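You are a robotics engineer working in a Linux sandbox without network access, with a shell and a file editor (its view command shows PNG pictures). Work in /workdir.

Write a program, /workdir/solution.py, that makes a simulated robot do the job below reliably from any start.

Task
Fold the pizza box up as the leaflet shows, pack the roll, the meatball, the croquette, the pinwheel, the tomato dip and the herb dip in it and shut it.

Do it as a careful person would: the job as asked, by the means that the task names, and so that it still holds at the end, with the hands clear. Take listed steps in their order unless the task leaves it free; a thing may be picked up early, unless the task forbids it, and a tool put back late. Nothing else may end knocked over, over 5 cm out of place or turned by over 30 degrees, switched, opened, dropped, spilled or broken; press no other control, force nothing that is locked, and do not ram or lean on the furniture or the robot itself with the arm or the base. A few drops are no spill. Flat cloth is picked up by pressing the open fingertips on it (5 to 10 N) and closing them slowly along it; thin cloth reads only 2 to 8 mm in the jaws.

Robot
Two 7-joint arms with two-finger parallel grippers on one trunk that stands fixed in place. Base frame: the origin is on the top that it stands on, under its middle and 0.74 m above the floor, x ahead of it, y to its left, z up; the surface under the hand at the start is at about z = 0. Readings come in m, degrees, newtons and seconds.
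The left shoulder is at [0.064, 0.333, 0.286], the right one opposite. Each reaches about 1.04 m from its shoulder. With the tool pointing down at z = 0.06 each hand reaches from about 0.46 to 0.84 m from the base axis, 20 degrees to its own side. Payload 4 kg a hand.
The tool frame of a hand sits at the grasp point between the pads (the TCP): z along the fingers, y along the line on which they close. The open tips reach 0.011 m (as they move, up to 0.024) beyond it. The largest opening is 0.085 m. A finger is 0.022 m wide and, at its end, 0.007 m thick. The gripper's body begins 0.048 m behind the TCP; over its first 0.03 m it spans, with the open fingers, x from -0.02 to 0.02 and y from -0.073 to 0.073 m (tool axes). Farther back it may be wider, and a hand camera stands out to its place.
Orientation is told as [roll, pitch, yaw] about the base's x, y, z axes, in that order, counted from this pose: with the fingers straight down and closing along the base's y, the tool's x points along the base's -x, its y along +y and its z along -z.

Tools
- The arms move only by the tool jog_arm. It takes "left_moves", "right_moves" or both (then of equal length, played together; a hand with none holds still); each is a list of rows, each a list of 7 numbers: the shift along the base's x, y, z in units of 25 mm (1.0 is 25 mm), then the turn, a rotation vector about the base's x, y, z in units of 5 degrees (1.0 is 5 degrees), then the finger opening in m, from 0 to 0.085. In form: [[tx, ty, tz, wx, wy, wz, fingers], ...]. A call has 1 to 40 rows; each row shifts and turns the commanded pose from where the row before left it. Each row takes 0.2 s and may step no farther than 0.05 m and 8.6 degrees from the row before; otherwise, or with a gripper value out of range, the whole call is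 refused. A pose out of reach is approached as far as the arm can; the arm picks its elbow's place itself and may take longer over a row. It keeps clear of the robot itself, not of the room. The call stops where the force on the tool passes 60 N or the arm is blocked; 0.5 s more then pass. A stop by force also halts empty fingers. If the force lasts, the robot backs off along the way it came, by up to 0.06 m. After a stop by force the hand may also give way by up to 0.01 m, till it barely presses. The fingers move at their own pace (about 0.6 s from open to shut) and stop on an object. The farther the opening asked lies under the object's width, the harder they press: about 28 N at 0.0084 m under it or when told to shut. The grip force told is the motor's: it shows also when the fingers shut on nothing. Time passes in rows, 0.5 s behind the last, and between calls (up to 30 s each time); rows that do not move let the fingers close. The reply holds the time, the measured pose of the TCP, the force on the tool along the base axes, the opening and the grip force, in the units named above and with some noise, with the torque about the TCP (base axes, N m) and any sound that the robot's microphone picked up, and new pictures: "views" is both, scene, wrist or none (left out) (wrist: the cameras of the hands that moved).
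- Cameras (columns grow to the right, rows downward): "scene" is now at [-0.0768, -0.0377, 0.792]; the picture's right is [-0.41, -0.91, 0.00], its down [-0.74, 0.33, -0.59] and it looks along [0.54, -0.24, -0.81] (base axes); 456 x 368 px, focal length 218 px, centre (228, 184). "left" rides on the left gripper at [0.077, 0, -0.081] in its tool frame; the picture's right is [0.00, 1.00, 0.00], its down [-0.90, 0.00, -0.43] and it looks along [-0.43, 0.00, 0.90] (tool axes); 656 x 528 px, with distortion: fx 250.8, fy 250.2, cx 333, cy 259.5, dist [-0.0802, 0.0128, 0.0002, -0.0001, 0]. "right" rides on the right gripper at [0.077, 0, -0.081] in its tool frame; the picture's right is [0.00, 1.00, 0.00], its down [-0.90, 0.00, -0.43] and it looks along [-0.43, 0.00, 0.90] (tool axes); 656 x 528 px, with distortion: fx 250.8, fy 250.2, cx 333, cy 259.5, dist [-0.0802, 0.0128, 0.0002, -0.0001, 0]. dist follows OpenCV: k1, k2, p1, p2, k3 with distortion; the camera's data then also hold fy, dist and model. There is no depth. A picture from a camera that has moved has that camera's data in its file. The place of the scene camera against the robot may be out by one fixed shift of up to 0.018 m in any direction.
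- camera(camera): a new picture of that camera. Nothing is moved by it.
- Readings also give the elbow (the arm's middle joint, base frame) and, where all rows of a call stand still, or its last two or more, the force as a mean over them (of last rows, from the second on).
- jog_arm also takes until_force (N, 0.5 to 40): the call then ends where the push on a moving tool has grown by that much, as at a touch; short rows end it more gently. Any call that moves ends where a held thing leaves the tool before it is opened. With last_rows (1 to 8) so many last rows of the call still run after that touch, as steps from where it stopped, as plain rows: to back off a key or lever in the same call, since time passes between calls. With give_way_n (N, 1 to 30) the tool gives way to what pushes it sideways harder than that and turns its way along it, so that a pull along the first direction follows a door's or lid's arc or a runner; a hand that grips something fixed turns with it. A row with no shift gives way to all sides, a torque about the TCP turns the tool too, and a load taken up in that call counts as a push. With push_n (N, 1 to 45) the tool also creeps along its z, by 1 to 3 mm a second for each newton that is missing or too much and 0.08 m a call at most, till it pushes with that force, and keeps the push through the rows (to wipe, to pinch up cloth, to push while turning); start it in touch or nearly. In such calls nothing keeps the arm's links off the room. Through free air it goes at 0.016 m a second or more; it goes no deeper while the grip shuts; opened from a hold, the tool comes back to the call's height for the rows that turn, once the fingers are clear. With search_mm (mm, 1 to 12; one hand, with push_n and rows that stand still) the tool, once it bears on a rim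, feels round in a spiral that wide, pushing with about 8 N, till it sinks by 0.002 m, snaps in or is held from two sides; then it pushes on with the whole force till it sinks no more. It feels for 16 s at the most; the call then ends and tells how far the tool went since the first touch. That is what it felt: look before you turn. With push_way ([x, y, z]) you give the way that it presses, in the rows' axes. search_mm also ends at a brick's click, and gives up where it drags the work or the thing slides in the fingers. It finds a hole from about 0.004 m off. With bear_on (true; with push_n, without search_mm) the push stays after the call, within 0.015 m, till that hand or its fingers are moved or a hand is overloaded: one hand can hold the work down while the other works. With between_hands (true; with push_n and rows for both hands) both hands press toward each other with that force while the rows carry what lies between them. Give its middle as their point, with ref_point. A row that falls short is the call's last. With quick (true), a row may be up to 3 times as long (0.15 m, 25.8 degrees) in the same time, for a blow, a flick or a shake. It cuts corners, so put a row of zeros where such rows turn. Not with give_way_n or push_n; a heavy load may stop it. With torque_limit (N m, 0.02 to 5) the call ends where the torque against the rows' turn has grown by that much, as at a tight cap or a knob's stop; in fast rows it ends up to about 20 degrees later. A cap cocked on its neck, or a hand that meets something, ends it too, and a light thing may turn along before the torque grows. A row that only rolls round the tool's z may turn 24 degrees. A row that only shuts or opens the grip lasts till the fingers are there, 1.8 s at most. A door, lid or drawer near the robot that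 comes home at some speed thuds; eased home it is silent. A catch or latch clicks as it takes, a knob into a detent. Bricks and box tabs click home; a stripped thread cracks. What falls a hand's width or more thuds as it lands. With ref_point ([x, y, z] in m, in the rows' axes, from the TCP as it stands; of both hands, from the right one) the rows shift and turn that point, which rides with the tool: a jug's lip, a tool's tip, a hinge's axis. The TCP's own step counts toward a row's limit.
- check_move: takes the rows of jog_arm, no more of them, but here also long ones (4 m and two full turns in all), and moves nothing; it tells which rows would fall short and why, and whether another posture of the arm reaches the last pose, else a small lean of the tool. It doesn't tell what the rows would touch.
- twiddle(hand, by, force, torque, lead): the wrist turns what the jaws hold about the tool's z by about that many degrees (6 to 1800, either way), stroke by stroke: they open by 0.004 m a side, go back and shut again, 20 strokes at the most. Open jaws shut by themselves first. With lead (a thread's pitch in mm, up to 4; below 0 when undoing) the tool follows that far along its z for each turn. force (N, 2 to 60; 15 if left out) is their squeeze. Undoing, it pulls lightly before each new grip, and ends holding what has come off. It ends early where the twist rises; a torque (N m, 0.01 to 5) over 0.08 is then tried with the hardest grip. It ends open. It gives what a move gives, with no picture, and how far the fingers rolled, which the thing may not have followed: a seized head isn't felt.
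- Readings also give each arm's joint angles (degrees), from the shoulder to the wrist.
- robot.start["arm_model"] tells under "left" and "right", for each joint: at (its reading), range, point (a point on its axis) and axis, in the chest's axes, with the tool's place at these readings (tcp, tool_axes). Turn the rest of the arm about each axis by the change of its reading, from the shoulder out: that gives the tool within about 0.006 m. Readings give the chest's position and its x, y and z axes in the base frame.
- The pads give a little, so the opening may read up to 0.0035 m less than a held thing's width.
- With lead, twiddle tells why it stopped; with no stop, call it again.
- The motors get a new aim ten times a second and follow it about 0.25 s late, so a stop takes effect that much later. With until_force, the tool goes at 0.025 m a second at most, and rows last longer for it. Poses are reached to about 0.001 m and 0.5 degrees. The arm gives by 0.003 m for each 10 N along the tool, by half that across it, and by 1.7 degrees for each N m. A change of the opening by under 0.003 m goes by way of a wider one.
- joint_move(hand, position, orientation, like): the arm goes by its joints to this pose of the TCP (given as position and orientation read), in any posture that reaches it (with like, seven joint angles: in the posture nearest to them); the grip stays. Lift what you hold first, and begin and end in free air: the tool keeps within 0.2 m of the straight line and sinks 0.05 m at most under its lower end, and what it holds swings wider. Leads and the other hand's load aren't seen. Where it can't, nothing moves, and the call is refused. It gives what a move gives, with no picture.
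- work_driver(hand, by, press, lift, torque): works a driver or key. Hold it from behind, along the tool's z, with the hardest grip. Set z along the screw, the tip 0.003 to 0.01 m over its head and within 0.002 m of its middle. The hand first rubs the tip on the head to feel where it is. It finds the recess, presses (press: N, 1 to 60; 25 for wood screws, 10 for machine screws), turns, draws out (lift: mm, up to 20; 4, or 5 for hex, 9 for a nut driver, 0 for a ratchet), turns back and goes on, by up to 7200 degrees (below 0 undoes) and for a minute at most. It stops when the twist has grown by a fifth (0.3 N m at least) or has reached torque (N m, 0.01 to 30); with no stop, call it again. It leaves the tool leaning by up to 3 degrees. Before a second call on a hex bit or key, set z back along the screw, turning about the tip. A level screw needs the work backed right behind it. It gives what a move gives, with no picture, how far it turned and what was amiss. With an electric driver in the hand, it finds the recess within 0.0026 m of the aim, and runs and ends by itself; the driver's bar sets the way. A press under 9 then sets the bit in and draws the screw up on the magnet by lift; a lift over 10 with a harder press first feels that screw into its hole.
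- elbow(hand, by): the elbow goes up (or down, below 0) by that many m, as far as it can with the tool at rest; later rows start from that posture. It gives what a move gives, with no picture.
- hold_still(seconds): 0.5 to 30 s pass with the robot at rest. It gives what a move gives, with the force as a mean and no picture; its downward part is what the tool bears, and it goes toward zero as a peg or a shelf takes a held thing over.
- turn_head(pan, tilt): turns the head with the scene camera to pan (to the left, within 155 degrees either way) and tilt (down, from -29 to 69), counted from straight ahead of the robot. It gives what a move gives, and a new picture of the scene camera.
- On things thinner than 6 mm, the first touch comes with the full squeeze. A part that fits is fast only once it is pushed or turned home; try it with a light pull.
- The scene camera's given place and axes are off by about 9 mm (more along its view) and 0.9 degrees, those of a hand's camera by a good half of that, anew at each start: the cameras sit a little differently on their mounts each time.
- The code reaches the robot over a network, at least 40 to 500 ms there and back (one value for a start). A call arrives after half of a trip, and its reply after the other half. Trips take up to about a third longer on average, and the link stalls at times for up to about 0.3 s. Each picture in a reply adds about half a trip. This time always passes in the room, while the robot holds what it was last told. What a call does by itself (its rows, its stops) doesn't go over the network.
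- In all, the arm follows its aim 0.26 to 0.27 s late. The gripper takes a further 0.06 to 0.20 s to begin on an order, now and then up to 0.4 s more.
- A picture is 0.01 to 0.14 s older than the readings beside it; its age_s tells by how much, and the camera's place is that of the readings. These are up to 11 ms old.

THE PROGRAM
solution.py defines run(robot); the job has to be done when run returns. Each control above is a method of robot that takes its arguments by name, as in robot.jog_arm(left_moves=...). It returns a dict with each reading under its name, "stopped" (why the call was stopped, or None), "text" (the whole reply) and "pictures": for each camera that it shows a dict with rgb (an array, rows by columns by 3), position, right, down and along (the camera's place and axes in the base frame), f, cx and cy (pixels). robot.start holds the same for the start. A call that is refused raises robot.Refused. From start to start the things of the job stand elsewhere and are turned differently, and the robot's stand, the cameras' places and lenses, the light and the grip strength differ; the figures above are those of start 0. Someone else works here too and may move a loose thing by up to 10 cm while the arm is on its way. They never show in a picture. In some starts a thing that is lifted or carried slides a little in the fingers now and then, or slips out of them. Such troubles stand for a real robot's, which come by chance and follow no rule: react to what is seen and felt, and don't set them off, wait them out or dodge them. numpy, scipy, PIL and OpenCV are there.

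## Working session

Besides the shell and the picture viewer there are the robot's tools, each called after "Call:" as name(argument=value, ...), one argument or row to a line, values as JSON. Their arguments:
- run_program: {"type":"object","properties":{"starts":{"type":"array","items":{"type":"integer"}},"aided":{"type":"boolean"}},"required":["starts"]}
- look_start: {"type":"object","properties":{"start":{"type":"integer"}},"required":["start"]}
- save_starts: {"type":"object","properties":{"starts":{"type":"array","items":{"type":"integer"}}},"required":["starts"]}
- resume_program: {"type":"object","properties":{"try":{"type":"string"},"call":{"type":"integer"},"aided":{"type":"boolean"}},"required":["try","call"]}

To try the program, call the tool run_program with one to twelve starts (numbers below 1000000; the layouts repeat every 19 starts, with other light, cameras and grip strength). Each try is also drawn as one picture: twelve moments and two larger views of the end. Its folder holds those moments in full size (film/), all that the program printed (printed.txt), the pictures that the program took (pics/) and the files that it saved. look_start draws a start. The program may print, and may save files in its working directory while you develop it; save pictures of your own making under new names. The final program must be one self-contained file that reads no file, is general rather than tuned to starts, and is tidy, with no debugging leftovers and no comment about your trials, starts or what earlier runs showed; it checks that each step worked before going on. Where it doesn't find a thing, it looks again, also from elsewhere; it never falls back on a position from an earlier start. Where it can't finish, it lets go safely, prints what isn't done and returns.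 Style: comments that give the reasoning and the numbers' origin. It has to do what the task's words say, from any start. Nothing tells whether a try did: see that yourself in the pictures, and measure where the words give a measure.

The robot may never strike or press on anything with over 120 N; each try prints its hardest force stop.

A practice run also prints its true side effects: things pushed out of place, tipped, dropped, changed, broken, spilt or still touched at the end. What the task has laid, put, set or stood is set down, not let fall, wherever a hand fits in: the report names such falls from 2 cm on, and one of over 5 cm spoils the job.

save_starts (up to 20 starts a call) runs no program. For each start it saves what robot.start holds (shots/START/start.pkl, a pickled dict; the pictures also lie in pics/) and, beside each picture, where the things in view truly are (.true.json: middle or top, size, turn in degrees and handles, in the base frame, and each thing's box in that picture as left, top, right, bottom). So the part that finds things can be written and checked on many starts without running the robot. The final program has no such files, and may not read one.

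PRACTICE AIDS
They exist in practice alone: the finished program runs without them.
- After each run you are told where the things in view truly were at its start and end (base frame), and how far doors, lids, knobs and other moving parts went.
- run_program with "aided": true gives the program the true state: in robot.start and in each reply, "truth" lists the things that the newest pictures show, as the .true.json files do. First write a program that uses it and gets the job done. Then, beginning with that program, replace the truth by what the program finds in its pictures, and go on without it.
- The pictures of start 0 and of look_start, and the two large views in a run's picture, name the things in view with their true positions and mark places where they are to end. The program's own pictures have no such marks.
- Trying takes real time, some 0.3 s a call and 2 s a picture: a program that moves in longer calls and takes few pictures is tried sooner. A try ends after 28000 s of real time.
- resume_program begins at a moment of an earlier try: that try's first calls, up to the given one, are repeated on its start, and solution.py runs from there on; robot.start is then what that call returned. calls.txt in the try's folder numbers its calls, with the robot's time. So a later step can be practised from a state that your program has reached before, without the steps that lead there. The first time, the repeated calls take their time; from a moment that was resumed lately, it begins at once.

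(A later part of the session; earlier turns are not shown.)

```bash
cd /workdir && cat src/a_geometry.py src/b_arms.py
```

```text
"""Fold a pizza box from its flat blank, pack six things in it and shut it.

Lengths are in mm, angles in degrees and forces in N throughout.
"""
import itertools
import re
from collections import namedtuple

import cv2
import numpy as np
from scipy import ndimage, sparse
from scipy.linalg import block_diag
from scipy.optimize import linear_sum_assignment
from scipy.sparse.csgraph import dijkstra
from scipy.spatial.transform import Rotation


class Failed(Exception):
    """A step did not work."""


# ---------------------------------------------------------------- geometry

HANDS = ("left", "right")
OTHER = {"left": "right", "right": "left"}
OPEN = 85.0
X, Y, Z = np.eye(3)

# tip: the point midway between the fingertips' ends; R: the tool's axes; w: the opening.
# The fields may also be arrays that hold many poses.
Pose = namedtuple("Pose", "tip R w")


def vec(*values):
    return np.array(values, float)


def sind(angle):
    return np.sin(np.radians(angle))


def cosd(angle):
    return np.cos(np.radians(angle))


def dot(a, b):
    return np.einsum("...i,...i", a, b)


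def norm(v):
    return np.sqrt(dot(v, v))


def unit(v):
    return v / np.maximum(norm(v), 1e-9)[..., None]


def wrap(angle):
    return (angle + 180) % 360 - 180


def azimuth(v):
    return np.degrees(np.arctan2(v[1], v[0]))


def turn(axis, angle=1.0):
    return Rotation.from_rotvec(np.multiply.outer(angle, axis), degrees=True).as_matrix()


def turn_between(first, second):
    return Rotation.from_matrix(second @ first.T).as_rotvec(degrees=True)


def down(camera, lean=0.0, toward=0.0):
    """Fingers down, the camera on the side `camera`, the wrist leaning to the side `toward`."""
    return turn(vec(-sind(toward), cosd(toward), 0), lean) @ turn(Z, camera) @ np.diag([1.0, -1.0, -1.0])


def tip_reach(w):
    """Fingertips beyond the TCP: 11 open, 24 shut, on the arc of a 57.5 mm link."""
    return np.sqrt(57.5 ** 2 - (w / 2 - 5.5) ** 2) - 33.0


def tcp_of(pose):
    return pose.tip - pose.R[..., 2] * np.asarray(tip_reach(pose.w))[..., None]


def with_opening(pose, w):
    """The same TCP with another opening."""
    return Pose(tcp_of(pose) + pose.R[:, 2] * tip_reach(w), pose.R, w)


def shifted(pose, by):
    return pose._replace(tip=pose.tip + by)


def raised(pose, z):
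    """The pose lifted straight up until the fingertips are at least that high."""
    return shifted(pose, Z * np.maximum(z - pose.tip[..., 2:], 0))


def blend(a, b, t):
    return Pose(a.tip + (b.tip - a.tip) * t, turn(turn_between(a.R, b.R), t) @ a.R, a.w + (b.w - a.w) * t)


def stack(poses):
    return poses if isinstance(poses, Pose) else Pose(*(np.array(field, float) for field in zip(*poses)))


def disc(radius):
    return cv2.getStructuringElement(cv2.MORPH_ELLIPSE, (2 * int(radius) + 1,) * 2)


class Frame:
    """A frame turned about the vertical."""

    def __init__(self, origin=(0, 0), yaw=0.0):
        self.origin = vec(*origin, 0)[:3]
        self.yaw = wrap(yaw)
        self.R = turn(Z, yaw)

    def point(self, local):
        return np.asarray(local, float) @ self.R.T + self.origin

    def local(self, point):
        return (np.asarray(point, float) - self.origin) @ self.R

    def pose(self, tip, R, w=0.0):
        return Pose(self.point(tip), self.R @ R, w)

    def child(self, origin, yaw=0.0):
        return Frame(self.point(vec(*origin, 0)[:3]), self.yaw + yaw)


# ---------------------------------------------------------------- the arms

# From robot.start["arm_model"] with all joints at zero: a ball shoulder, an elbow and a ball wrist.
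UPPER_ARM, FOREARM, WRIST_TO_TCP = 420.8, 314.3, 309.5
SIDE = {"left": 1, "right": -1}
SHOULDER = {hand: vec(60, 330 * SIDE[hand], 285.8) for hand in HANDS}
JOINT_LIMITS = vec(170, 121, 170, 144, 165, 115, 163)

# Balls that cover a hand, as seen by the other hand's camera:
# x, y, the share of the opening that adds to y, z from the TCP when shut, radius.
FINGER_BALLS = np.array([(0, 4, .5, 13, 11), (0, 5, .5, -6, 13), (0, 16, .5, -26, 17),
                         (0, 34, .27, -45, 17), (0, 48, .1, -64, 16)])
HAND_BALLS = np.vstack([FINGER_BALLS, FINGER_BALLS * vec(1, -1, -1, 1, 1),
                        [(0, 0, 0, -68, 30), (0, 0, 0, -100, 41), (77, 0, 0, -92, 30), (55, 0, 0, -125, 25)],
                        [(0, 0, 0, z, 46) for z in (-140, -182, -225, -267, -WRIST_TO_TCP)]])
FOREARM_SHARES = np.linspace(0, 6 / 7, 7)[:, None]
UPPER_ARM_SHARES = np.linspace(.4, .88, 5)[:, None]
RADII = np.r_[HAND_BALLS[:, 4], [48] * len(FOREARM_SHARES), [52] * len(UPPER_ARM_SHARES)]

# Balls (x, y, z, radius) that cover the arms' feet, the head's post with its foot, and the head.
BODY = np.array([(60, 330 * s, z, r) for s in (1, -1)
                 for z, r in ((0, 50), (45, 50), (90, 50), (135, 50), (180, 50), (230, 55), (286, 66))]
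                + [(0, 0, 0, 57), (0, 0, 45, 57), (0, 0, 85, 50), (58, 0, 103, 30), (-100, 0, 790, 100)]
                + [(-5 - .14 * h, 0, 100 + h, 30) for h in range(0, 640, 40)], float)


def hand_balls(pose):
    x, y, share, z, _ = HAND_BALLS.T
    w = np.asarray(pose.w)[..., None]
    pulled_back = (tip_reach(0) - tip_reach(w)) * np.abs(2 * share)
    local = np.stack(np.broadcast_arrays(x, y + share * w, z - pulled_back), -1)
    return tcp_of(pose)[..., None, :] + local @ np.swapaxes(pose.R, -1, -2)


def link_balls(hand, elbow, pose):
    """The middles of the balls that cover an arm; their radii are RADII."""
    on_hand = hand_balls(pose)
    elbow, wrist = elbow[..., None, :], on_hand[..., -1:, :]
    return np.concatenate([on_hand, elbow + FOREARM_SHARES * (wrist - elbow),
                           SHOULDER[hand] + UPPER_ARM_SHARES * (elbow - SHOULDER[hand])], -2)


def postures(hand, poses):
    """Joint angles, covering balls and spare reach for each pose, with the elbow straight up."""
    poses = stack(poses)
    shoulder, side, tool = SHOULDER[hand], SIDE[hand], poses.R[..., 2]
    wrist = tcp_of(poses) - WRIST_TO_TCP * tool
    span, line = norm(wrist - shoulder), unit(wrist - shoulder)
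    along = (UPPER_ARM ** 2 - FOREARM ** 2 + span ** 2) / (2 * span)
    off = np.sqrt(np.maximum(UPPER_ARM ** 2 - along ** 2, 1))
    elbow = shoulder + along[..., None] * line + off[..., None] * unit(Z - line * line[..., 2:])
    upper, fore = unit(elbow - shoulder), unit(wrist - elbow)
    hinge, wrist_hinge = unit(np.cross(Z, line)), unit(np.cross(fore, tool))

    def angle(a, b, axis):
        return np.degrees(np.arctan2(dot(np.cross(a, b), axis), dot(a, b)))

    joints = np.stack([-side * angle(Y, hinge, Z), angle(Z, upper, hinge), 0 * span, angle(upper, fore, hinge),
                       side * angle(hinge, wrist_hinge, fore), angle(fore, tool, wrist_hinge),
                       side * angle(wrist_hinge, -poses.R[..., 1], tool)], -1)
    return joints, link_balls(hand, elbow, poses), UPPER_ARM + FOREARM - span


def arm_at(hand, joints, w):
    """Forward kinematics: the elbow's place and the hand's pose."""
    q = joints * vec(-SIDE[hand], 1, SIDE[hand], 1, SIDE[hand], 1, SIDE[hand]) + vec(0, 0, 0, 0, 0, 0, 180)
    upper = Rotation.from_euler("ZY", q[..., :2], degrees=True).as_matrix()
    fore = upper @ Rotation.from_euler("ZY", q[..., 2:4], degrees=True).as_matrix()
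    tool = fore @ Rotation.from_euler("ZYZ", q[..., 4:], degrees=True).as_matrix()
    elbow = SHOULDER[hand] + UPPER_ARM * upper[..., 2]
    tip = elbow + FOREARM * fore[..., 2] + (WRIST_TO_TCP + tip_reach(w)) * tool[..., 2]
    return elbow, Pose(tip, tool, w + 0 * tip[..., 0])


def gaps(balls, obstacles):
    """For each posture's balls, the smallest gap to the obstacle balls (x, y, z, radius)."""
    centres = obstacles[:, :3]
    squares = dot(balls, balls)[..., None] + dot(centres, centres) - 2 * balls @ centres.T
    return ((np.sqrt(np.maximum(squares, 0)) - obstacles[:, 3]).min(-1, initial=999) - RADII[:balls.shape[-2]]).min(-1)


def as_obstacle(balls):
    return np.c_[balls.reshape(-1, 3), np.resize(RADII[:balls.shape[-2]], balls.size // 3)]


def swept(hand, poses):
    """The room that an arm takes up in these poses, as obstacle balls."""
    return as_obstacle(postures(hand, poses)[1])


class Arms:
    """Moves the two arms and keeps track of the poses that they were told."""

    def __init__(self, robot, room):
        self.robot = robot
        self.room = room
        self.reply = robot.start
        self.told = {hand: self.measured(hand) for hand in HANDS}
        self.clicks = 0

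    def measured(self, hand):
        R = Rotation.from_euler("xyz", self.reply[hand + "_orientation"], degrees=True).as_matrix() @ down(180)
        w = self.reply[hand + "_width"] * 1000
        return Pose(np.array(self.reply[hand + "_position"]) * 1000 + R[:, 2] * tip_reach(w), R, w)

    def joints(self, hand):
        return np.array(self.reply[hand + "_joint angles"])

    def force(self, hand):
        return np.array(self.reply[hand + "_contact_force"])

    def elbow(self, hand):
        return np.array(self.reply[hand + "_elbow"]) * 1000

    def balls(self, hand):
        return as_obstacle(link_balls(hand, self.elbow(hand), self.measured(hand)))

    def ease(self, hand, poses, avoid=None, bent=12):
        """For each pose the smallest margin, mm or about as many degrees, to any limit or obstacle."""
        joints, balls, spare = postures(hand, poses)
        margins = [((JOINT_LIMITS - np.abs(joints)) * vec(1, 1, 1, 4, 1, 2, 1)).min(-1),
                   (self.room.clearance(balls) - RADII).min(-1),
                   # A nearly straight wrist or elbow makes the joints race.
                   2 * (joints[..., 5] - bent), spare - 12]
        return np.min(margins + ([] if avoid is None else [gaps(balls, avoid)]), 0)

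    def send(self, paths, **options):
        """One call with a pose for each row. Returns why it stopped, if it did."""
        for hand, path in paths.items():
            options[hand + "_moves"] = [
                np.r_[(tcp_of(pose) - tcp_of(last)) / 25, turn_between(last.R, pose.R) / 5,
                      np.clip(pose.w, 0, OPEN) / 1000].tolist() for last, pose in zip([self.told[hand]] + path, path)]
        self.reply = self.robot.jog_arm(**options)
        self.told.update({hand: path[-1] for hand, path in paths.items()})
        self.clicks += sum(heard.count("click") for heard in re.findall("heard:.*", self.reply["text"]))
        short = "out of reach" in self.reply["text"]
        # Rows count from the commanded pose, which a stop sets back to where the hands are.
        for hand in HANDS if self.reply["stopped"] else paths if short else ():
            self.told[hand] = with_opening(self.measured(hand), self.told[hand].w)
        return self.reply["stopped"] or ("a pose was out of reach" if short else None)

    def play(self, paths):
        """Go through equally long paths of one pose a row."""
        while any(paths.values()):
            aims = dict(self.told)
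            stopped = self.send({hand: path[:40] for hand, path in paths.items()})
            if not stopped:
                paths = {hand: path[40:] for hand, path in paths.items()}
            elif "left the tool" in stopped:
                # Card that both fingers touch counts as held, so leaving it ends the call. Go on from there,
                # and let a hand that was pressing take up its push again.
                done = int(re.search(r"row (\d+)", stopped + " row 40").group(1))
                rest = {hand: paths[hand][min(done, len(paths[hand]) - 1):] if hand in paths else [aims[hand]]
                        for hand in HANDS}
                count = max(map(len, rest.values()))
                paths = {hand: [blend(self.told[hand], path[0], t)._replace(w=path[0].w) for t in (.25, .5, .75)]
                         + path + path[-1:] * (count - len(path) + 1) for hand, path in rest.items()}
            else:
                raise Failed("a move was stopped: %s" % stopped)

    def move(self, hand, *poses, pace=25.0, rest=0):
        """Straight lines that start and end gently, at up to `pace` mm a row."""
        path, last = [], self.told[hand]
        for pose in poses:
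            length, angle = norm(pose.tip - last.tip), norm(turn_between(last.R, pose.R))
            count = int(max(1.5 * length / pace, angle / 5, np.sqrt(length / 1.5), np.sqrt(angle))) + 1
            path += [blend(last, pose, t * t * (3 - 2 * t)) for t in np.arange(1, count + 1) / count]
            last = pose
        self.play({hand: path + path[-1:] * rest})

    def trace(self, hand, poses, pace=5.0, rest=2):
        """Through the poses at an even pace, for work in contact. Rows at rest give a mean force."""
        self.trace_both({hand: poses}, pace, rest)

    def trace_both(self, routes, pace=5.0, rest=2):
        paths = {hand: [self.told[hand]] for hand in routes}
        for poses in zip(*routes.values()):
            legs = [(path[-1], pose) for path, pose in zip(paths.values(), poses)]
            count = int(max(max(norm(b.tip - a.tip) / pace, norm(turn_between(a.R, b.R)) / 4) for a, b in legs)) + 1
            for path, (a, b) in zip(paths.values(), legs):
                path += [blend(a, b, t) for t in np.arange(1, count + 1) / count]
        self.play({hand: path[1:] + path[-1:] * rest for hand, path in paths.items()})

    def grip(self, hand, w):
        """Set the opening with the TCP at rest; returns the opening reached."""
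        self.play({hand: [with_opening(self.told[hand], w)] * 3})
        return self.measured(hand).w

    def swing(self, hand, pose):
        """A move by the joints, which ends with the elbow straight up."""
        orientation = Rotation.from_matrix(pose.R @ down(180).T).as_euler("xyz", degrees=True)
        try:
            self.reply = self.robot.joint_move(hand=hand, position=(tcp_of(pose) / 1000).tolist(),
                                               orientation=orientation.tolist(),
                                               like=postures(hand, pose)[0].tolist())
        except self.robot.Refused:
            self.trace(hand, [Pose(*fields) for fields in zip(*self.way(hand, [self.told[hand], pose]))], pace=25)
            return
        self.told[hand] = pose
        if self.reply["stopped"]:
            self.told[hand] = with_opening(self.measured(hand), pose.w)
            raise Failed("a move was stopped: %s" % self.reply["stopped"])

    @staticmethod
    def way(hand, stops):
        """The poses along joint moves through these stops."""
        joints = postures(hand, stops)[0]
        legs = [np.linspace(a, b, int(np.max(np.abs(b - a) / vec(2, 2, 2, 3, 5, 4, 10))) + 3)[1:]
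                for a, b in zip(joints, joints[1:])]
        return arm_at(hand, np.vstack(legs), stops[0].w)[1]

    def travel(self, hand, goal, floor, avoid=()):
        """Go through free air to the goal with the fingertips over `floor`, clear of the other arm."""
        start = self.told[hand]
        goal = goal._replace(w=start.w)
        if norm(goal.tip - start.tip) + norm(turn_between(start.R, goal.R)) < 1:
            return
        avoid = np.vstack([self.balls(OTHER[hand]), *avoid])
        wanted = min(12, self.ease(hand, [start, goal], avoid).min() - 3)
        random = np.random.default_rng(0)
        best_margin, best = -np.inf, None
        for attempt in range(600):
            # First the direct way, then ever wider detours from both of its ends.
            spread = min(15 + 3 * attempt, 150)
            detours = [shifted(pose, random.normal(0, spread, 3) * vec(1, 1, 0) * random.uniform()
                               + Z * random.uniform(0, 2 * spread)) for pose in (start, goal)] if attempt else []
            if detours and self.ease(hand, detours, avoid).min() < wanted:
                continue
            way = self.way(hand, [start] + detours + [goal])
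            margin = min(self.ease(hand, way, avoid, -90).min(), way.tip[:, 2].min() - floor + 20)
            if margin > best_margin:
                best_margin, best = margin, detours + [goal]
            if margin >= wanted:
                break
        if best_margin < min(wanted, 0):
            raise Failed("no free way for the %s arm" % hand)
        for pose in best:
            self.swing(hand, pose)
```

```bash
cd /workdir && cat src/c_box.py src/d_sight.py
```

```text
# ---------------------------------------------------------------- the box

CARD = 3.0
Panel = namedtuple("Panel", "parent hinge outward outline")


def symmetric(*half):
    return list(half) + [(-u, v) for u, v in half[::-1]]


# The flat blank, measured in pictures from above. From the middle of its floor u runs to the right and v toward
# the lid. Each panel has a point on its crease and the direction in which it lies from there.
PANELS = {
    "floor": Panel(None, (0, 0), 0, symmetric((96.5, -78.2), (96.5, 74.7))),
    "front wall": Panel("floor", (0, -78.2), -90, symmetric((98.5, -118.3), (98.5, -78.2))),
    "wall top": Panel("front wall", (0, -118.3), -90, symmetric((93.5, -125), (93.5, -118.3))),
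    "inner wall": Panel("wall top", (0, -125), -90,
                        symmetric((36, -163), (37, -166), (69, -166), (70, -163), (90.5, -163), (93.5, -125))),
    "back wall": Panel("floor", (0, 74.7), 90, symmetric((96, 74.7), (96, 114.8))),
    "lid": Panel("back wall", (0, 114.8), 90, symmetric((92, 114.8), (92, 257.6))),
    "flap": Panel("lid", (0, 257.6), 90, symmetric((86, 257.6), (76, 289.5))),
}
for _name, _s in SIDE.items():
    for _part, _parent, _hinge, _outward, _outline in (
            ("side", "floor", (96.5, 0), 90 + 90 * _s, [(96.5, -75), (136, -75), (136, 71.5), (96.5, 71.5)]),
            ("front ear", _name + " side", (117, -75), -90,
             [(100, -126), (125, -126), (134, -107), (134, -75), (100, -75)]),
            ("back ear", _name + " side", (117, 71.5), 90,
             [(100, 71.5), (134, 71.5), (134, 98), (124, 118), (100, 118)]),
            ("wing", "lid", (92, 198), 90 + 90 * _s,
             [(92, 120.5), (103, 125), (113, 137), (124.5, 157), (124.5, 239), (92, 251.5)])):
        PANELS[_name + " " + _part] = Panel(_parent, (-_s * _hinge[0], _hinge[1]), _outward,
                                            [(-_s * u, v) for u, v in _outline][::-_s])
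CREASES = list(PANELS)[1:]


def cut_pattern():
    """The blank as a picture of panel numbers, 2 px a mm, and points along all rims with their outward normals."""
    pattern, rim = np.full((1200, 1200), -1, np.int8), []
    for index, panel in enumerate(PANELS.values()):
        corners = np.array(panel.outline, float)
        cv2.fillPoly(pattern, [np.round(corners * 2 + 600).astype(np.int32)], index)
        for a, b in zip(corners, np.roll(corners, -1, 0)):
            count, way = int(norm(b - a) / 6), unit(b - a)
            rim += [(index, *(a + (b - a) * (k + .5) / count), CARD / 2, way[1], -way[0], 0) for k in range(count)]
    rim = np.array(rim)
    return pattern, rim[:, 0].astype(int), rim[:, 1:4], rim[:, 4:]


PATTERN, RIM_PANEL, RIM, RIM_NORMAL = cut_pattern()


def hangs_on(name, crease):
    return name is not None and (name == crease or hangs_on(PANELS[name].parent, crease))


MOVED_BY = np.array([[hangs_on(name, crease) for crease in CREASES] for name in PANELS])


class Box(Frame):
    """Where the box stands and how far each crease is folded."""

    def __init__(self, origin=(0, 0), yaw=0.0, folds=None):
        super().__init__(origin, yaw)
        self.folds = {**dict.fromkeys(CREASES, 0.0), **(folds or {})}

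    def folded(self, folds):
        return Box(self.origin, self.yaw, {**self.folds, **folds})

    def crease(self, name, along=0.0):
        """A frame on a crease of the flat blank: x points out over the panel, y runs along the crease."""
        return self.child(PANELS[name].hinge, PANELS[name].outward).child((0, along))

    def placements(self):
        """For each panel the turn and shift that take it from the flat blank to where it is."""
        placed = {None: (self.R, self.origin)}
        for name, panel in PANELS.items():
            R, shift = placed[panel.parent]
            hinge = vec(*panel.hinge, CARD / 2)
            fold = turn(vec(sind(panel.outward), -cosd(panel.outward), 0), self.folds.get(name, 0.0))
            placed[name] = (R @ fold, shift + R @ (hinge - fold @ hinge))
        return [np.array(part) for part in zip(*(placed[name] for name in PANELS))]

    def outlines(self):
        return [np.array([(u, v, CARD / 2) for u, v in panel.outline]) @ R.T + shift
                for panel, R, shift in zip(PANELS.values(), *self.placements())]

    def at(self, origin, yaw):
        return Box(origin, yaw, self.folds)

    def points(self):
        """Points all over the card and along its rims, under 20 apart."""
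        R, shift = self.placements()
        rows, columns = np.nonzero(PATTERN[12::36, 24::36] >= 0)
        index = np.r_[PATTERN[12::36, 24::36][rows, columns], RIM_PANEL[::3]]
        flat = np.vstack([np.c_[columns * 18 - 288, rows * 18 - 294, 0 * rows], RIM[::3]])
        return dot(R[index], flat[:, None]) + shift[index]

    def balls(self, above=48):
        """Balls that cover the card above that height; the walls are 43 high."""
        points = self.points()
        return np.c_[points, np.full(len(points), 6)][points[:, 2] > above]


# ---------------------------------------------------------------- seeing the box

RIGID = dict.fromkeys(CREASES, .05)
# The near edge of the shut fingertips, (8.5, 0, 24.2) in the tool's axes, in the axes of the hand's camera.
FINGERTIPS = vec(0, 16.6, 124)


def brownness(rgb):
    """About 0 on grey and 0.3 to 0.6 on card, in light and shade alike."""
    return (rgb[..., 0] - rgb[..., 2]) / (rgb[..., 0] + rgb[..., 2] + 12)


def hue(rgb):
    """0 is red, 60 yellow and 120 green; card has about 37."""
    red, green, blue = np.moveaxis(rgb, -1, 0)
    return np.degrees(np.arctan2(np.sqrt(3) * (green - blue), 2 * red - green - blue))


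def cardness(rgb):
    return np.clip((brownness(rgb) - .12) / .1, 0, 1) * (np.abs(hue(rgb) - 37) < 18)


class Grid:
    """Square cells on the table; the first index runs along x, the second along y."""

    def __init__(self, low, high, cell):
        self.low, self.cell = vec(*low[:2]), cell
        self.axes = [np.arange(a, b, cell, dtype=np.float32) for a, b in zip(low[:2], high[:2])]
        self.shape = tuple(map(len, self.axes))

    def points(self, z=0.0):
        return np.stack(np.broadcast_arrays(self.axes[0][:, None], self.axes[1], np.float32(z)), -1)

    def index(self, points):
        return (np.asarray(points)[..., :2] - self.low) / self.cell

    def paint(self, polygons):
        mask = np.zeros(self.shape, np.uint8)
        for polygon in polygons:
            cv2.fillPoly(mask, [np.round(self.index(polygon)[:, ::-1]).astype(np.int32)], 1)
        return mask


class Mount:
    """How far a camera sits from where it is said to be: a shift and a turn in its own axes, with their covariance."""

    def __init__(self, name):
        self.error = np.zeros(6)
        self.covariance = np.diag(vec(12, 12, 18, .9, .9, .9) if name == "scene" else vec(3.5, 3.5, 9, .5, .5, .5)) ** 2


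class View:
    """A picture with its camera."""

    def __init__(self, picture, mount, robot_balls):
        self.mount, self.robot_balls = mount, robot_balls
        self.given_place = np.array(picture["position"]) * 1000
        self.given_axes = np.array([picture[axis] for axis in ("right", "down", "along")], float).T
        self.focal = vec(picture["f"], picture.get("fy") or picture["f"])
        self.centre = vec(picture["cx"], picture["cy"])
        self.dist = np.zeros(5) if picture.get("dist") is None else np.array(picture["dist"], float)
        self.rgb = cv2.GaussianBlur(np.ascontiguousarray(picture["rgb"], np.uint8), (0, 0), .7)

        # Table, walls and floor are grey, so the palest pixels tell the colour cast.
        coarse = self.rgb[::4, ::4].astype(float)
        lit = coarse[(coarse.min(-1) > 45) & (coarse.max(-1) < 250)]
        pale = lit[lit.min(-1) > .68 * lit.max(-1)]
        self.gain = np.median(pale[:, 1:2] / pale, 0).astype(np.float32) if len(pale) > 200 else np.ones(3, np.float32)
        self.mask_robot()

    def mask_robot(self):
        """Note for every fourth pixel whether the robot itself is out of the way."""
        shape = self.rgb[::4, ::4].shape[:2]
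        pixels = np.indices(shape)[::-1].reshape(2, -1).T * 4.0
        flat = cv2.undistortPoints(((pixels - self.centre) / self.focal)[:, None], np.eye(3), self.dist)[:, 0]
        rays = unit(np.c_[flat, np.ones(len(flat))]) @ self.axes.T
        clear = np.ones(len(rays), bool)
        for offset, radius in zip(self.robot_balls[:, :3] - self.place, self.robot_balls[:, 3]):
            if norm(offset) > radius + 25:
                clear &= rays @ offset < np.sqrt(offset @ offset - radius ** 2)
        self.clear = clear.reshape(shape).astype(np.float32)

    @property
    def place(self):
        return self.given_place + self.given_axes @ self.mount.error[:3]

    @property
    def axes(self):
        return self.given_axes @ turn(self.mount.error[3:])

    def pixels(self, points):
        local = (points - self.place) @ self.axes
        x, y = np.moveaxis(np.clip(local[..., :2] / np.maximum(local[..., 2:], 1e-3), -4, 4), -1, 0)
        k1, k2, p1, p2, k3 = self.dist
        r2 = x * x + y * y
        scale = np.where(r2 < 6, 1 + r2 * (k1 + r2 * (k2 + r2 * k3)), 1)
        return np.stack([x * scale + 2 * p1 * x * y + p2 * (r2 + 2 * x * x),
                         y * scale + 2 * p2 * x * y + p1 * (r2 + 2 * y * y)], -1) * self.focal + self.centre

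    def colours(self, pixels):
        """Colours without the cast at an array (rows, columns, 2) of pixels, and which of them are in clear view."""
        pixels = pixels.astype(np.float32)
        rgb = cv2.remap(self.rgb, pixels, None, cv2.INTER_LINEAR) * self.gain
        return rgb, cv2.remap(self.clear, pixels / 4, None, cv2.INTER_LINEAR) > .99

    def shadow(self, points):
        """Where the lines of sight through these points meet the table."""
        rays = points - self.place
        return self.place + rays * self.place[2] / np.maximum(-rays[..., 2:], 1)


def sight_fingertips(views):
    """Correct a hand camera's mount by where its pictures show the shut fingertips.

    Things far away cannot tell a shift of the camera from a turn, but together with this near mark they can.
    """
    view, mount = views[0], views[0].mount
    column, row = (view.centre + view.focal * FINGERTIPS[:2] / FINGERTIPS[2]).astype(int) - (75, 45)
    # The background changes from view to view, and the fingers stay.
    shade = np.median([np.log(v.rgb[row:row + 125, column:column + 150].mean(-1) + 20) for v in views], 0)
    # Their picture: grey pads 23 px wide with a dark seam, and 12 px lower the black fingers, 57 px wide.
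    shape = np.ones((45, 71), np.float32)
    shape[10:, 24:47] = .4
    shape[22:, 7:24] = shape[22:, 47:64] = shape[10:, 34:37] = 0
    x, y = np.add(cv2.minMaxLoc(cv2.matchTemplate(shade.astype(np.float32), shape, cv2.TM_CCOEFF_NORMED))[3], (35, 10))
    seam = ndimage.gaussian_filter1d(shade[y + 3:y + 14].mean(0), 1.2, order=2)[x - 4:x + 5]
    fall = -np.gradient(shade[:, x - 5:x + 6].mean(1))[y - 4:y + 5]
    finer = [np.average(np.arange(-4, 5), weights=np.maximum(f - .6 * f.max(), 1e-9)) for f in (seam, fall)]
    seen = (vec(column + x, row + y) + finer - view.centre) / view.focal
    across = np.c_[np.eye(2), -seen]
    slopes = np.c_[across, np.radians(np.cross(FINGERTIPS, across))]
    gain = mount.covariance @ slopes.T @ np.linalg.inv(slopes @ mount.covariance @ slopes.T + np.eye(2) * .1 ** 2)
    mount.error = mount.error + gain @ (across @ FINGERTIPS - slopes @ mount.error)
    mount.covariance = mount.covariance - gain @ slopes @ mount.covariance


def contour(box, view):
    """The points of the box's rims that show as edges in a view.

    Returns them, the directions across the edges, whether there is no card behind them, and how far each
    moves across its edge with the box's x, y and yaw, with each fold and with the camera's six errors.
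    """
    R, shift = box.placements()
    middle = dot(R[RIM_PANEL], RIM[:, None]) + shift[RIM_PANEL]
    outward, face = dot(R[RIM_PANEL], RIM_NORMAL[:, None]), R[RIM_PANEL, :, 2]
    sight = middle - view.place
    # Of a rim's two corners, the one between a face in view and a face turned away is the edge.
    face = face * -np.sign(dot(outward, sight) * dot(face, sight))[:, None]
    points = middle + CARD / 2 * face
    across = unit(np.cross(np.cross(outward, face), sight))
    across *= np.sign(dot(across, outward + face))[:, None]

    def card_behind(beside):
        """How far behind each point the line of sight just beside it first meets card."""
        rays = points + beside * across - view.place
        eye, way = dot((view.place - shift)[:, None], R.transpose(0, 2, 1))[:, None], rays @ R
        nearest = np.full(len(rays), np.inf)
        for level in (0, CARD):
            share = (level - eye[..., 2]) / (way[..., 2] + 1e-9)
            cells = np.clip((eye + share[..., None] * way) * 2 + 600.5, 0, 1199).astype(int)
            hit = (PATTERN[cells[..., 1], cells[..., 0]] == np.arange(len(R))[:, None]) & (share > 0)
            nearest = np.minimum(nearest, np.where(hit, share - 1, np.inf).min(0) * norm(rays))
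        return nearest

    near, far = card_behind(1.5), card_behind(5.0)
    keep = (near > 8) & (far > 0) & (np.isinf(near) == np.isinf(far)) & view.colours(view.pixels(points)[None])[1][0]
    points, across, panel = points[keep], across[keep], RIM_PANEL[keep]
    hinges = dot(R[1:], np.array([(*PANELS[name].hinge, CARD / 2) for name in CREASES])[:, None]) + shift[1:]
    bearings = np.array([PANELS[name].outward for name in CREASES])
    axes = dot(R[1:], np.c_[sind(bearings), -cosd(bearings), 0 * bearings][:, None])
    slopes = np.c_[across[:, :2], np.radians(np.cross(points - box.origin, across)[:, 2]),
                   np.radians(dot(np.cross(points[:, None] - hinges, across[:, None]), axes)) * MOVED_BY[panel],
                   -across @ view.axes, -np.radians(np.cross(points - view.place, across) @ view.axes)]
    return points, across, np.isinf(far[keep]), slopes


def edge_offsets(view, points, across, outline, doubt):
    """How far across from each point the picture shows an edge, how plain it is (0 to 1) and a pixel's size there."""
    at = view.pixels(points)
    per_mm = view.pixels(points + across) - at
    pixel = 1 / norm(per_mm)
    reach = 2.5 * doubt + 3 * pixel
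    shares = np.linspace(-1, 1, 41)
    half = np.maximum(1.2 * pixel, reach / 30)
    (inner, inner_clear), (outer, outer_clear) = [
        view.colours(at[:, None] + (reach[:, None] * shares + side * half[:, None])[..., None] * per_mm[:, None])
        for side in (-1, 1)]
    contrast = norm(inner - outer) / (norm(inner).mean(1, keepdims=True) + 30)
    # On the outline card gives way to grey; where card lies over card only the brightness changes.
    fitting = np.where(outline[:, None], np.clip((brownness(inner) - brownness(outer)) / .12, 0, 1), cardness(outer))
    strength = contrast * fitting * np.clip(brownness(inner) / .15, 0, 1) * inner_clear * outer_clear
    best = np.argmax(strength * np.exp(-1.5 * shares ** 2), 1)
    rows = np.arange(len(points))
    peak = strength[rows, best]
    weights = np.maximum(strength - .6 * peak[:, None], 0) * (np.abs(shares - shares[best, None]) * reach[:, None]
                                                             < 2 * half[:, None])
    return (weights @ shares) / (weights.sum(1) + 1e-9) * reach, np.clip((peak - .04) / .08, 0, 1), pixel


def fit_box(box, views, doubt, fold_doubts, calibrate=False):
    """Move and fold the model until its edges lie on those in the pictures; with `calibrate`, the cameras too.

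    The doubts say how far the place and each fold may be out. Returns the box, the doubts that are left
    and the share of its outline that was met.
    """
    mounts = list(dict.fromkeys(view.mount for view in views)) if calibrate else []
    prior = np.hstack([box.origin[:2], box.yaw, [box.folds[name] for name in CREASES]] + [m.error for m in mounts])
    covariance = block_diag(np.diag(vec(doubt, doubt, doubt / 2.5, *(fold_doubts[name] for name in CREASES))) ** 2,
                            *(mount.covariance for mount in mounts))
    known, state, count = np.linalg.inv(covariance), prior.copy(), 3 + len(CREASES)
    parts = {mount: slice(count + 6 * k, count + 6 * k + 6) for k, mount in enumerate(mounts)}
    for narrowing in (1, 1, .6, .35, .2, .1, .05, .05):
        measured = []
        for view in views:
            points, across, outline, slopes = contour(box, view)
            if not len(points):
                continue
            rows = np.c_[slopes[:, :count], np.zeros((len(points), 6 * len(mounts)))]
            if calibrate:
                rows[:, parts[view.mount]] = slopes[:, count:]
            wide = np.sqrt(dot(rows @ covariance, rows)) * narrowing
            offsets, plain, pixel = edge_offsets(view, points, across, outline, wide)
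            noise = np.hypot(.5, .5 * pixel)
            # Neighbouring points share their errors, so each counts as a fraction of a measurement.
            measured.append((rows, offsets, plain * np.where(outline, .25, .08) / noise ** 2, 1.5 * noise + .5 * wide,
                             outline))
        if not measured:
            return box, dict(fold_doubts, place=2 * doubt), 0.0
        rows, offsets, weights, scales, outline = map(np.concatenate, zip(*measured))
        step = np.zeros(len(state))
        for _ in range(6):
            trust = weights / (1 + ((offsets - rows @ step) / scales) ** 2) ** 1.5
            information = rows.T @ (rows * trust[:, None]) + known
            step = np.linalg.solve(information, rows.T @ (trust * offsets) + known @ (prior - state))
        state += step
        box = Box(state[:2], state[2], dict(zip(CREASES, state[3:count])))
        for mount, part in parts.items():
            mount.error = state[part].copy()
    covariance = np.linalg.inv(information)
    for mount, part in parts.items():
        mount.covariance = covariance[part, part]
    left = np.sqrt(np.diag(covariance))
    met = (np.abs(offsets - rows @ step) < 2 * scales) & (weights > 0) & outline
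    return box, dict(zip(CREASES, left[3:]), place=norm(left[:3] * vec(1, 1, 2))), met.sum() / (outline.sum() + 5)


def search_box(box, views):
    """The box, folded as it is, wherever it stands: its outline is slid and turned over the brown in the pictures."""
    table, patch = Grid((-350, -900), (900, 900), 8), Grid((-400, -400), (401, 401), 8)
    browns, found = [], []
    for view in views:
        rgb, clear = view.colours(view.pixels(table.points()))
        browns.append(((2 * cardness(rgb) - 1) * clear).astype(np.float32))
    for yaw in range(0, 360, 5):
        score = 0
        outlines = Box(box.origin, yaw, box.folds).outlines()
        for view, brown in zip(views, browns):
            shape = patch.paint([view.shadow(outline) - box.origin for outline in outlines])
            score = score + cv2.filter2D(brown, -1, shape.astype(np.float32), borderType=cv2.BORDER_CONSTANT)
        found.append((score.max(), Box(table.points().reshape(-1, 3)[np.argmax(score)], yaw, box.folds)))
    # The outline is nearly the same end for end, so the edges decide among the best of each quarter turn.
    guesses = []
    for _, guess in sorted(found, key=lambda entry: -entry[0]):
        if all(abs(wrap(guess.yaw - other.yaw)) > 70 for other in guesses):
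            guesses.append(guess)
    return max((fit_box(guess, views, 10, RIGID) for guess in guesses), key=lambda fit: fit[2])[0]
```

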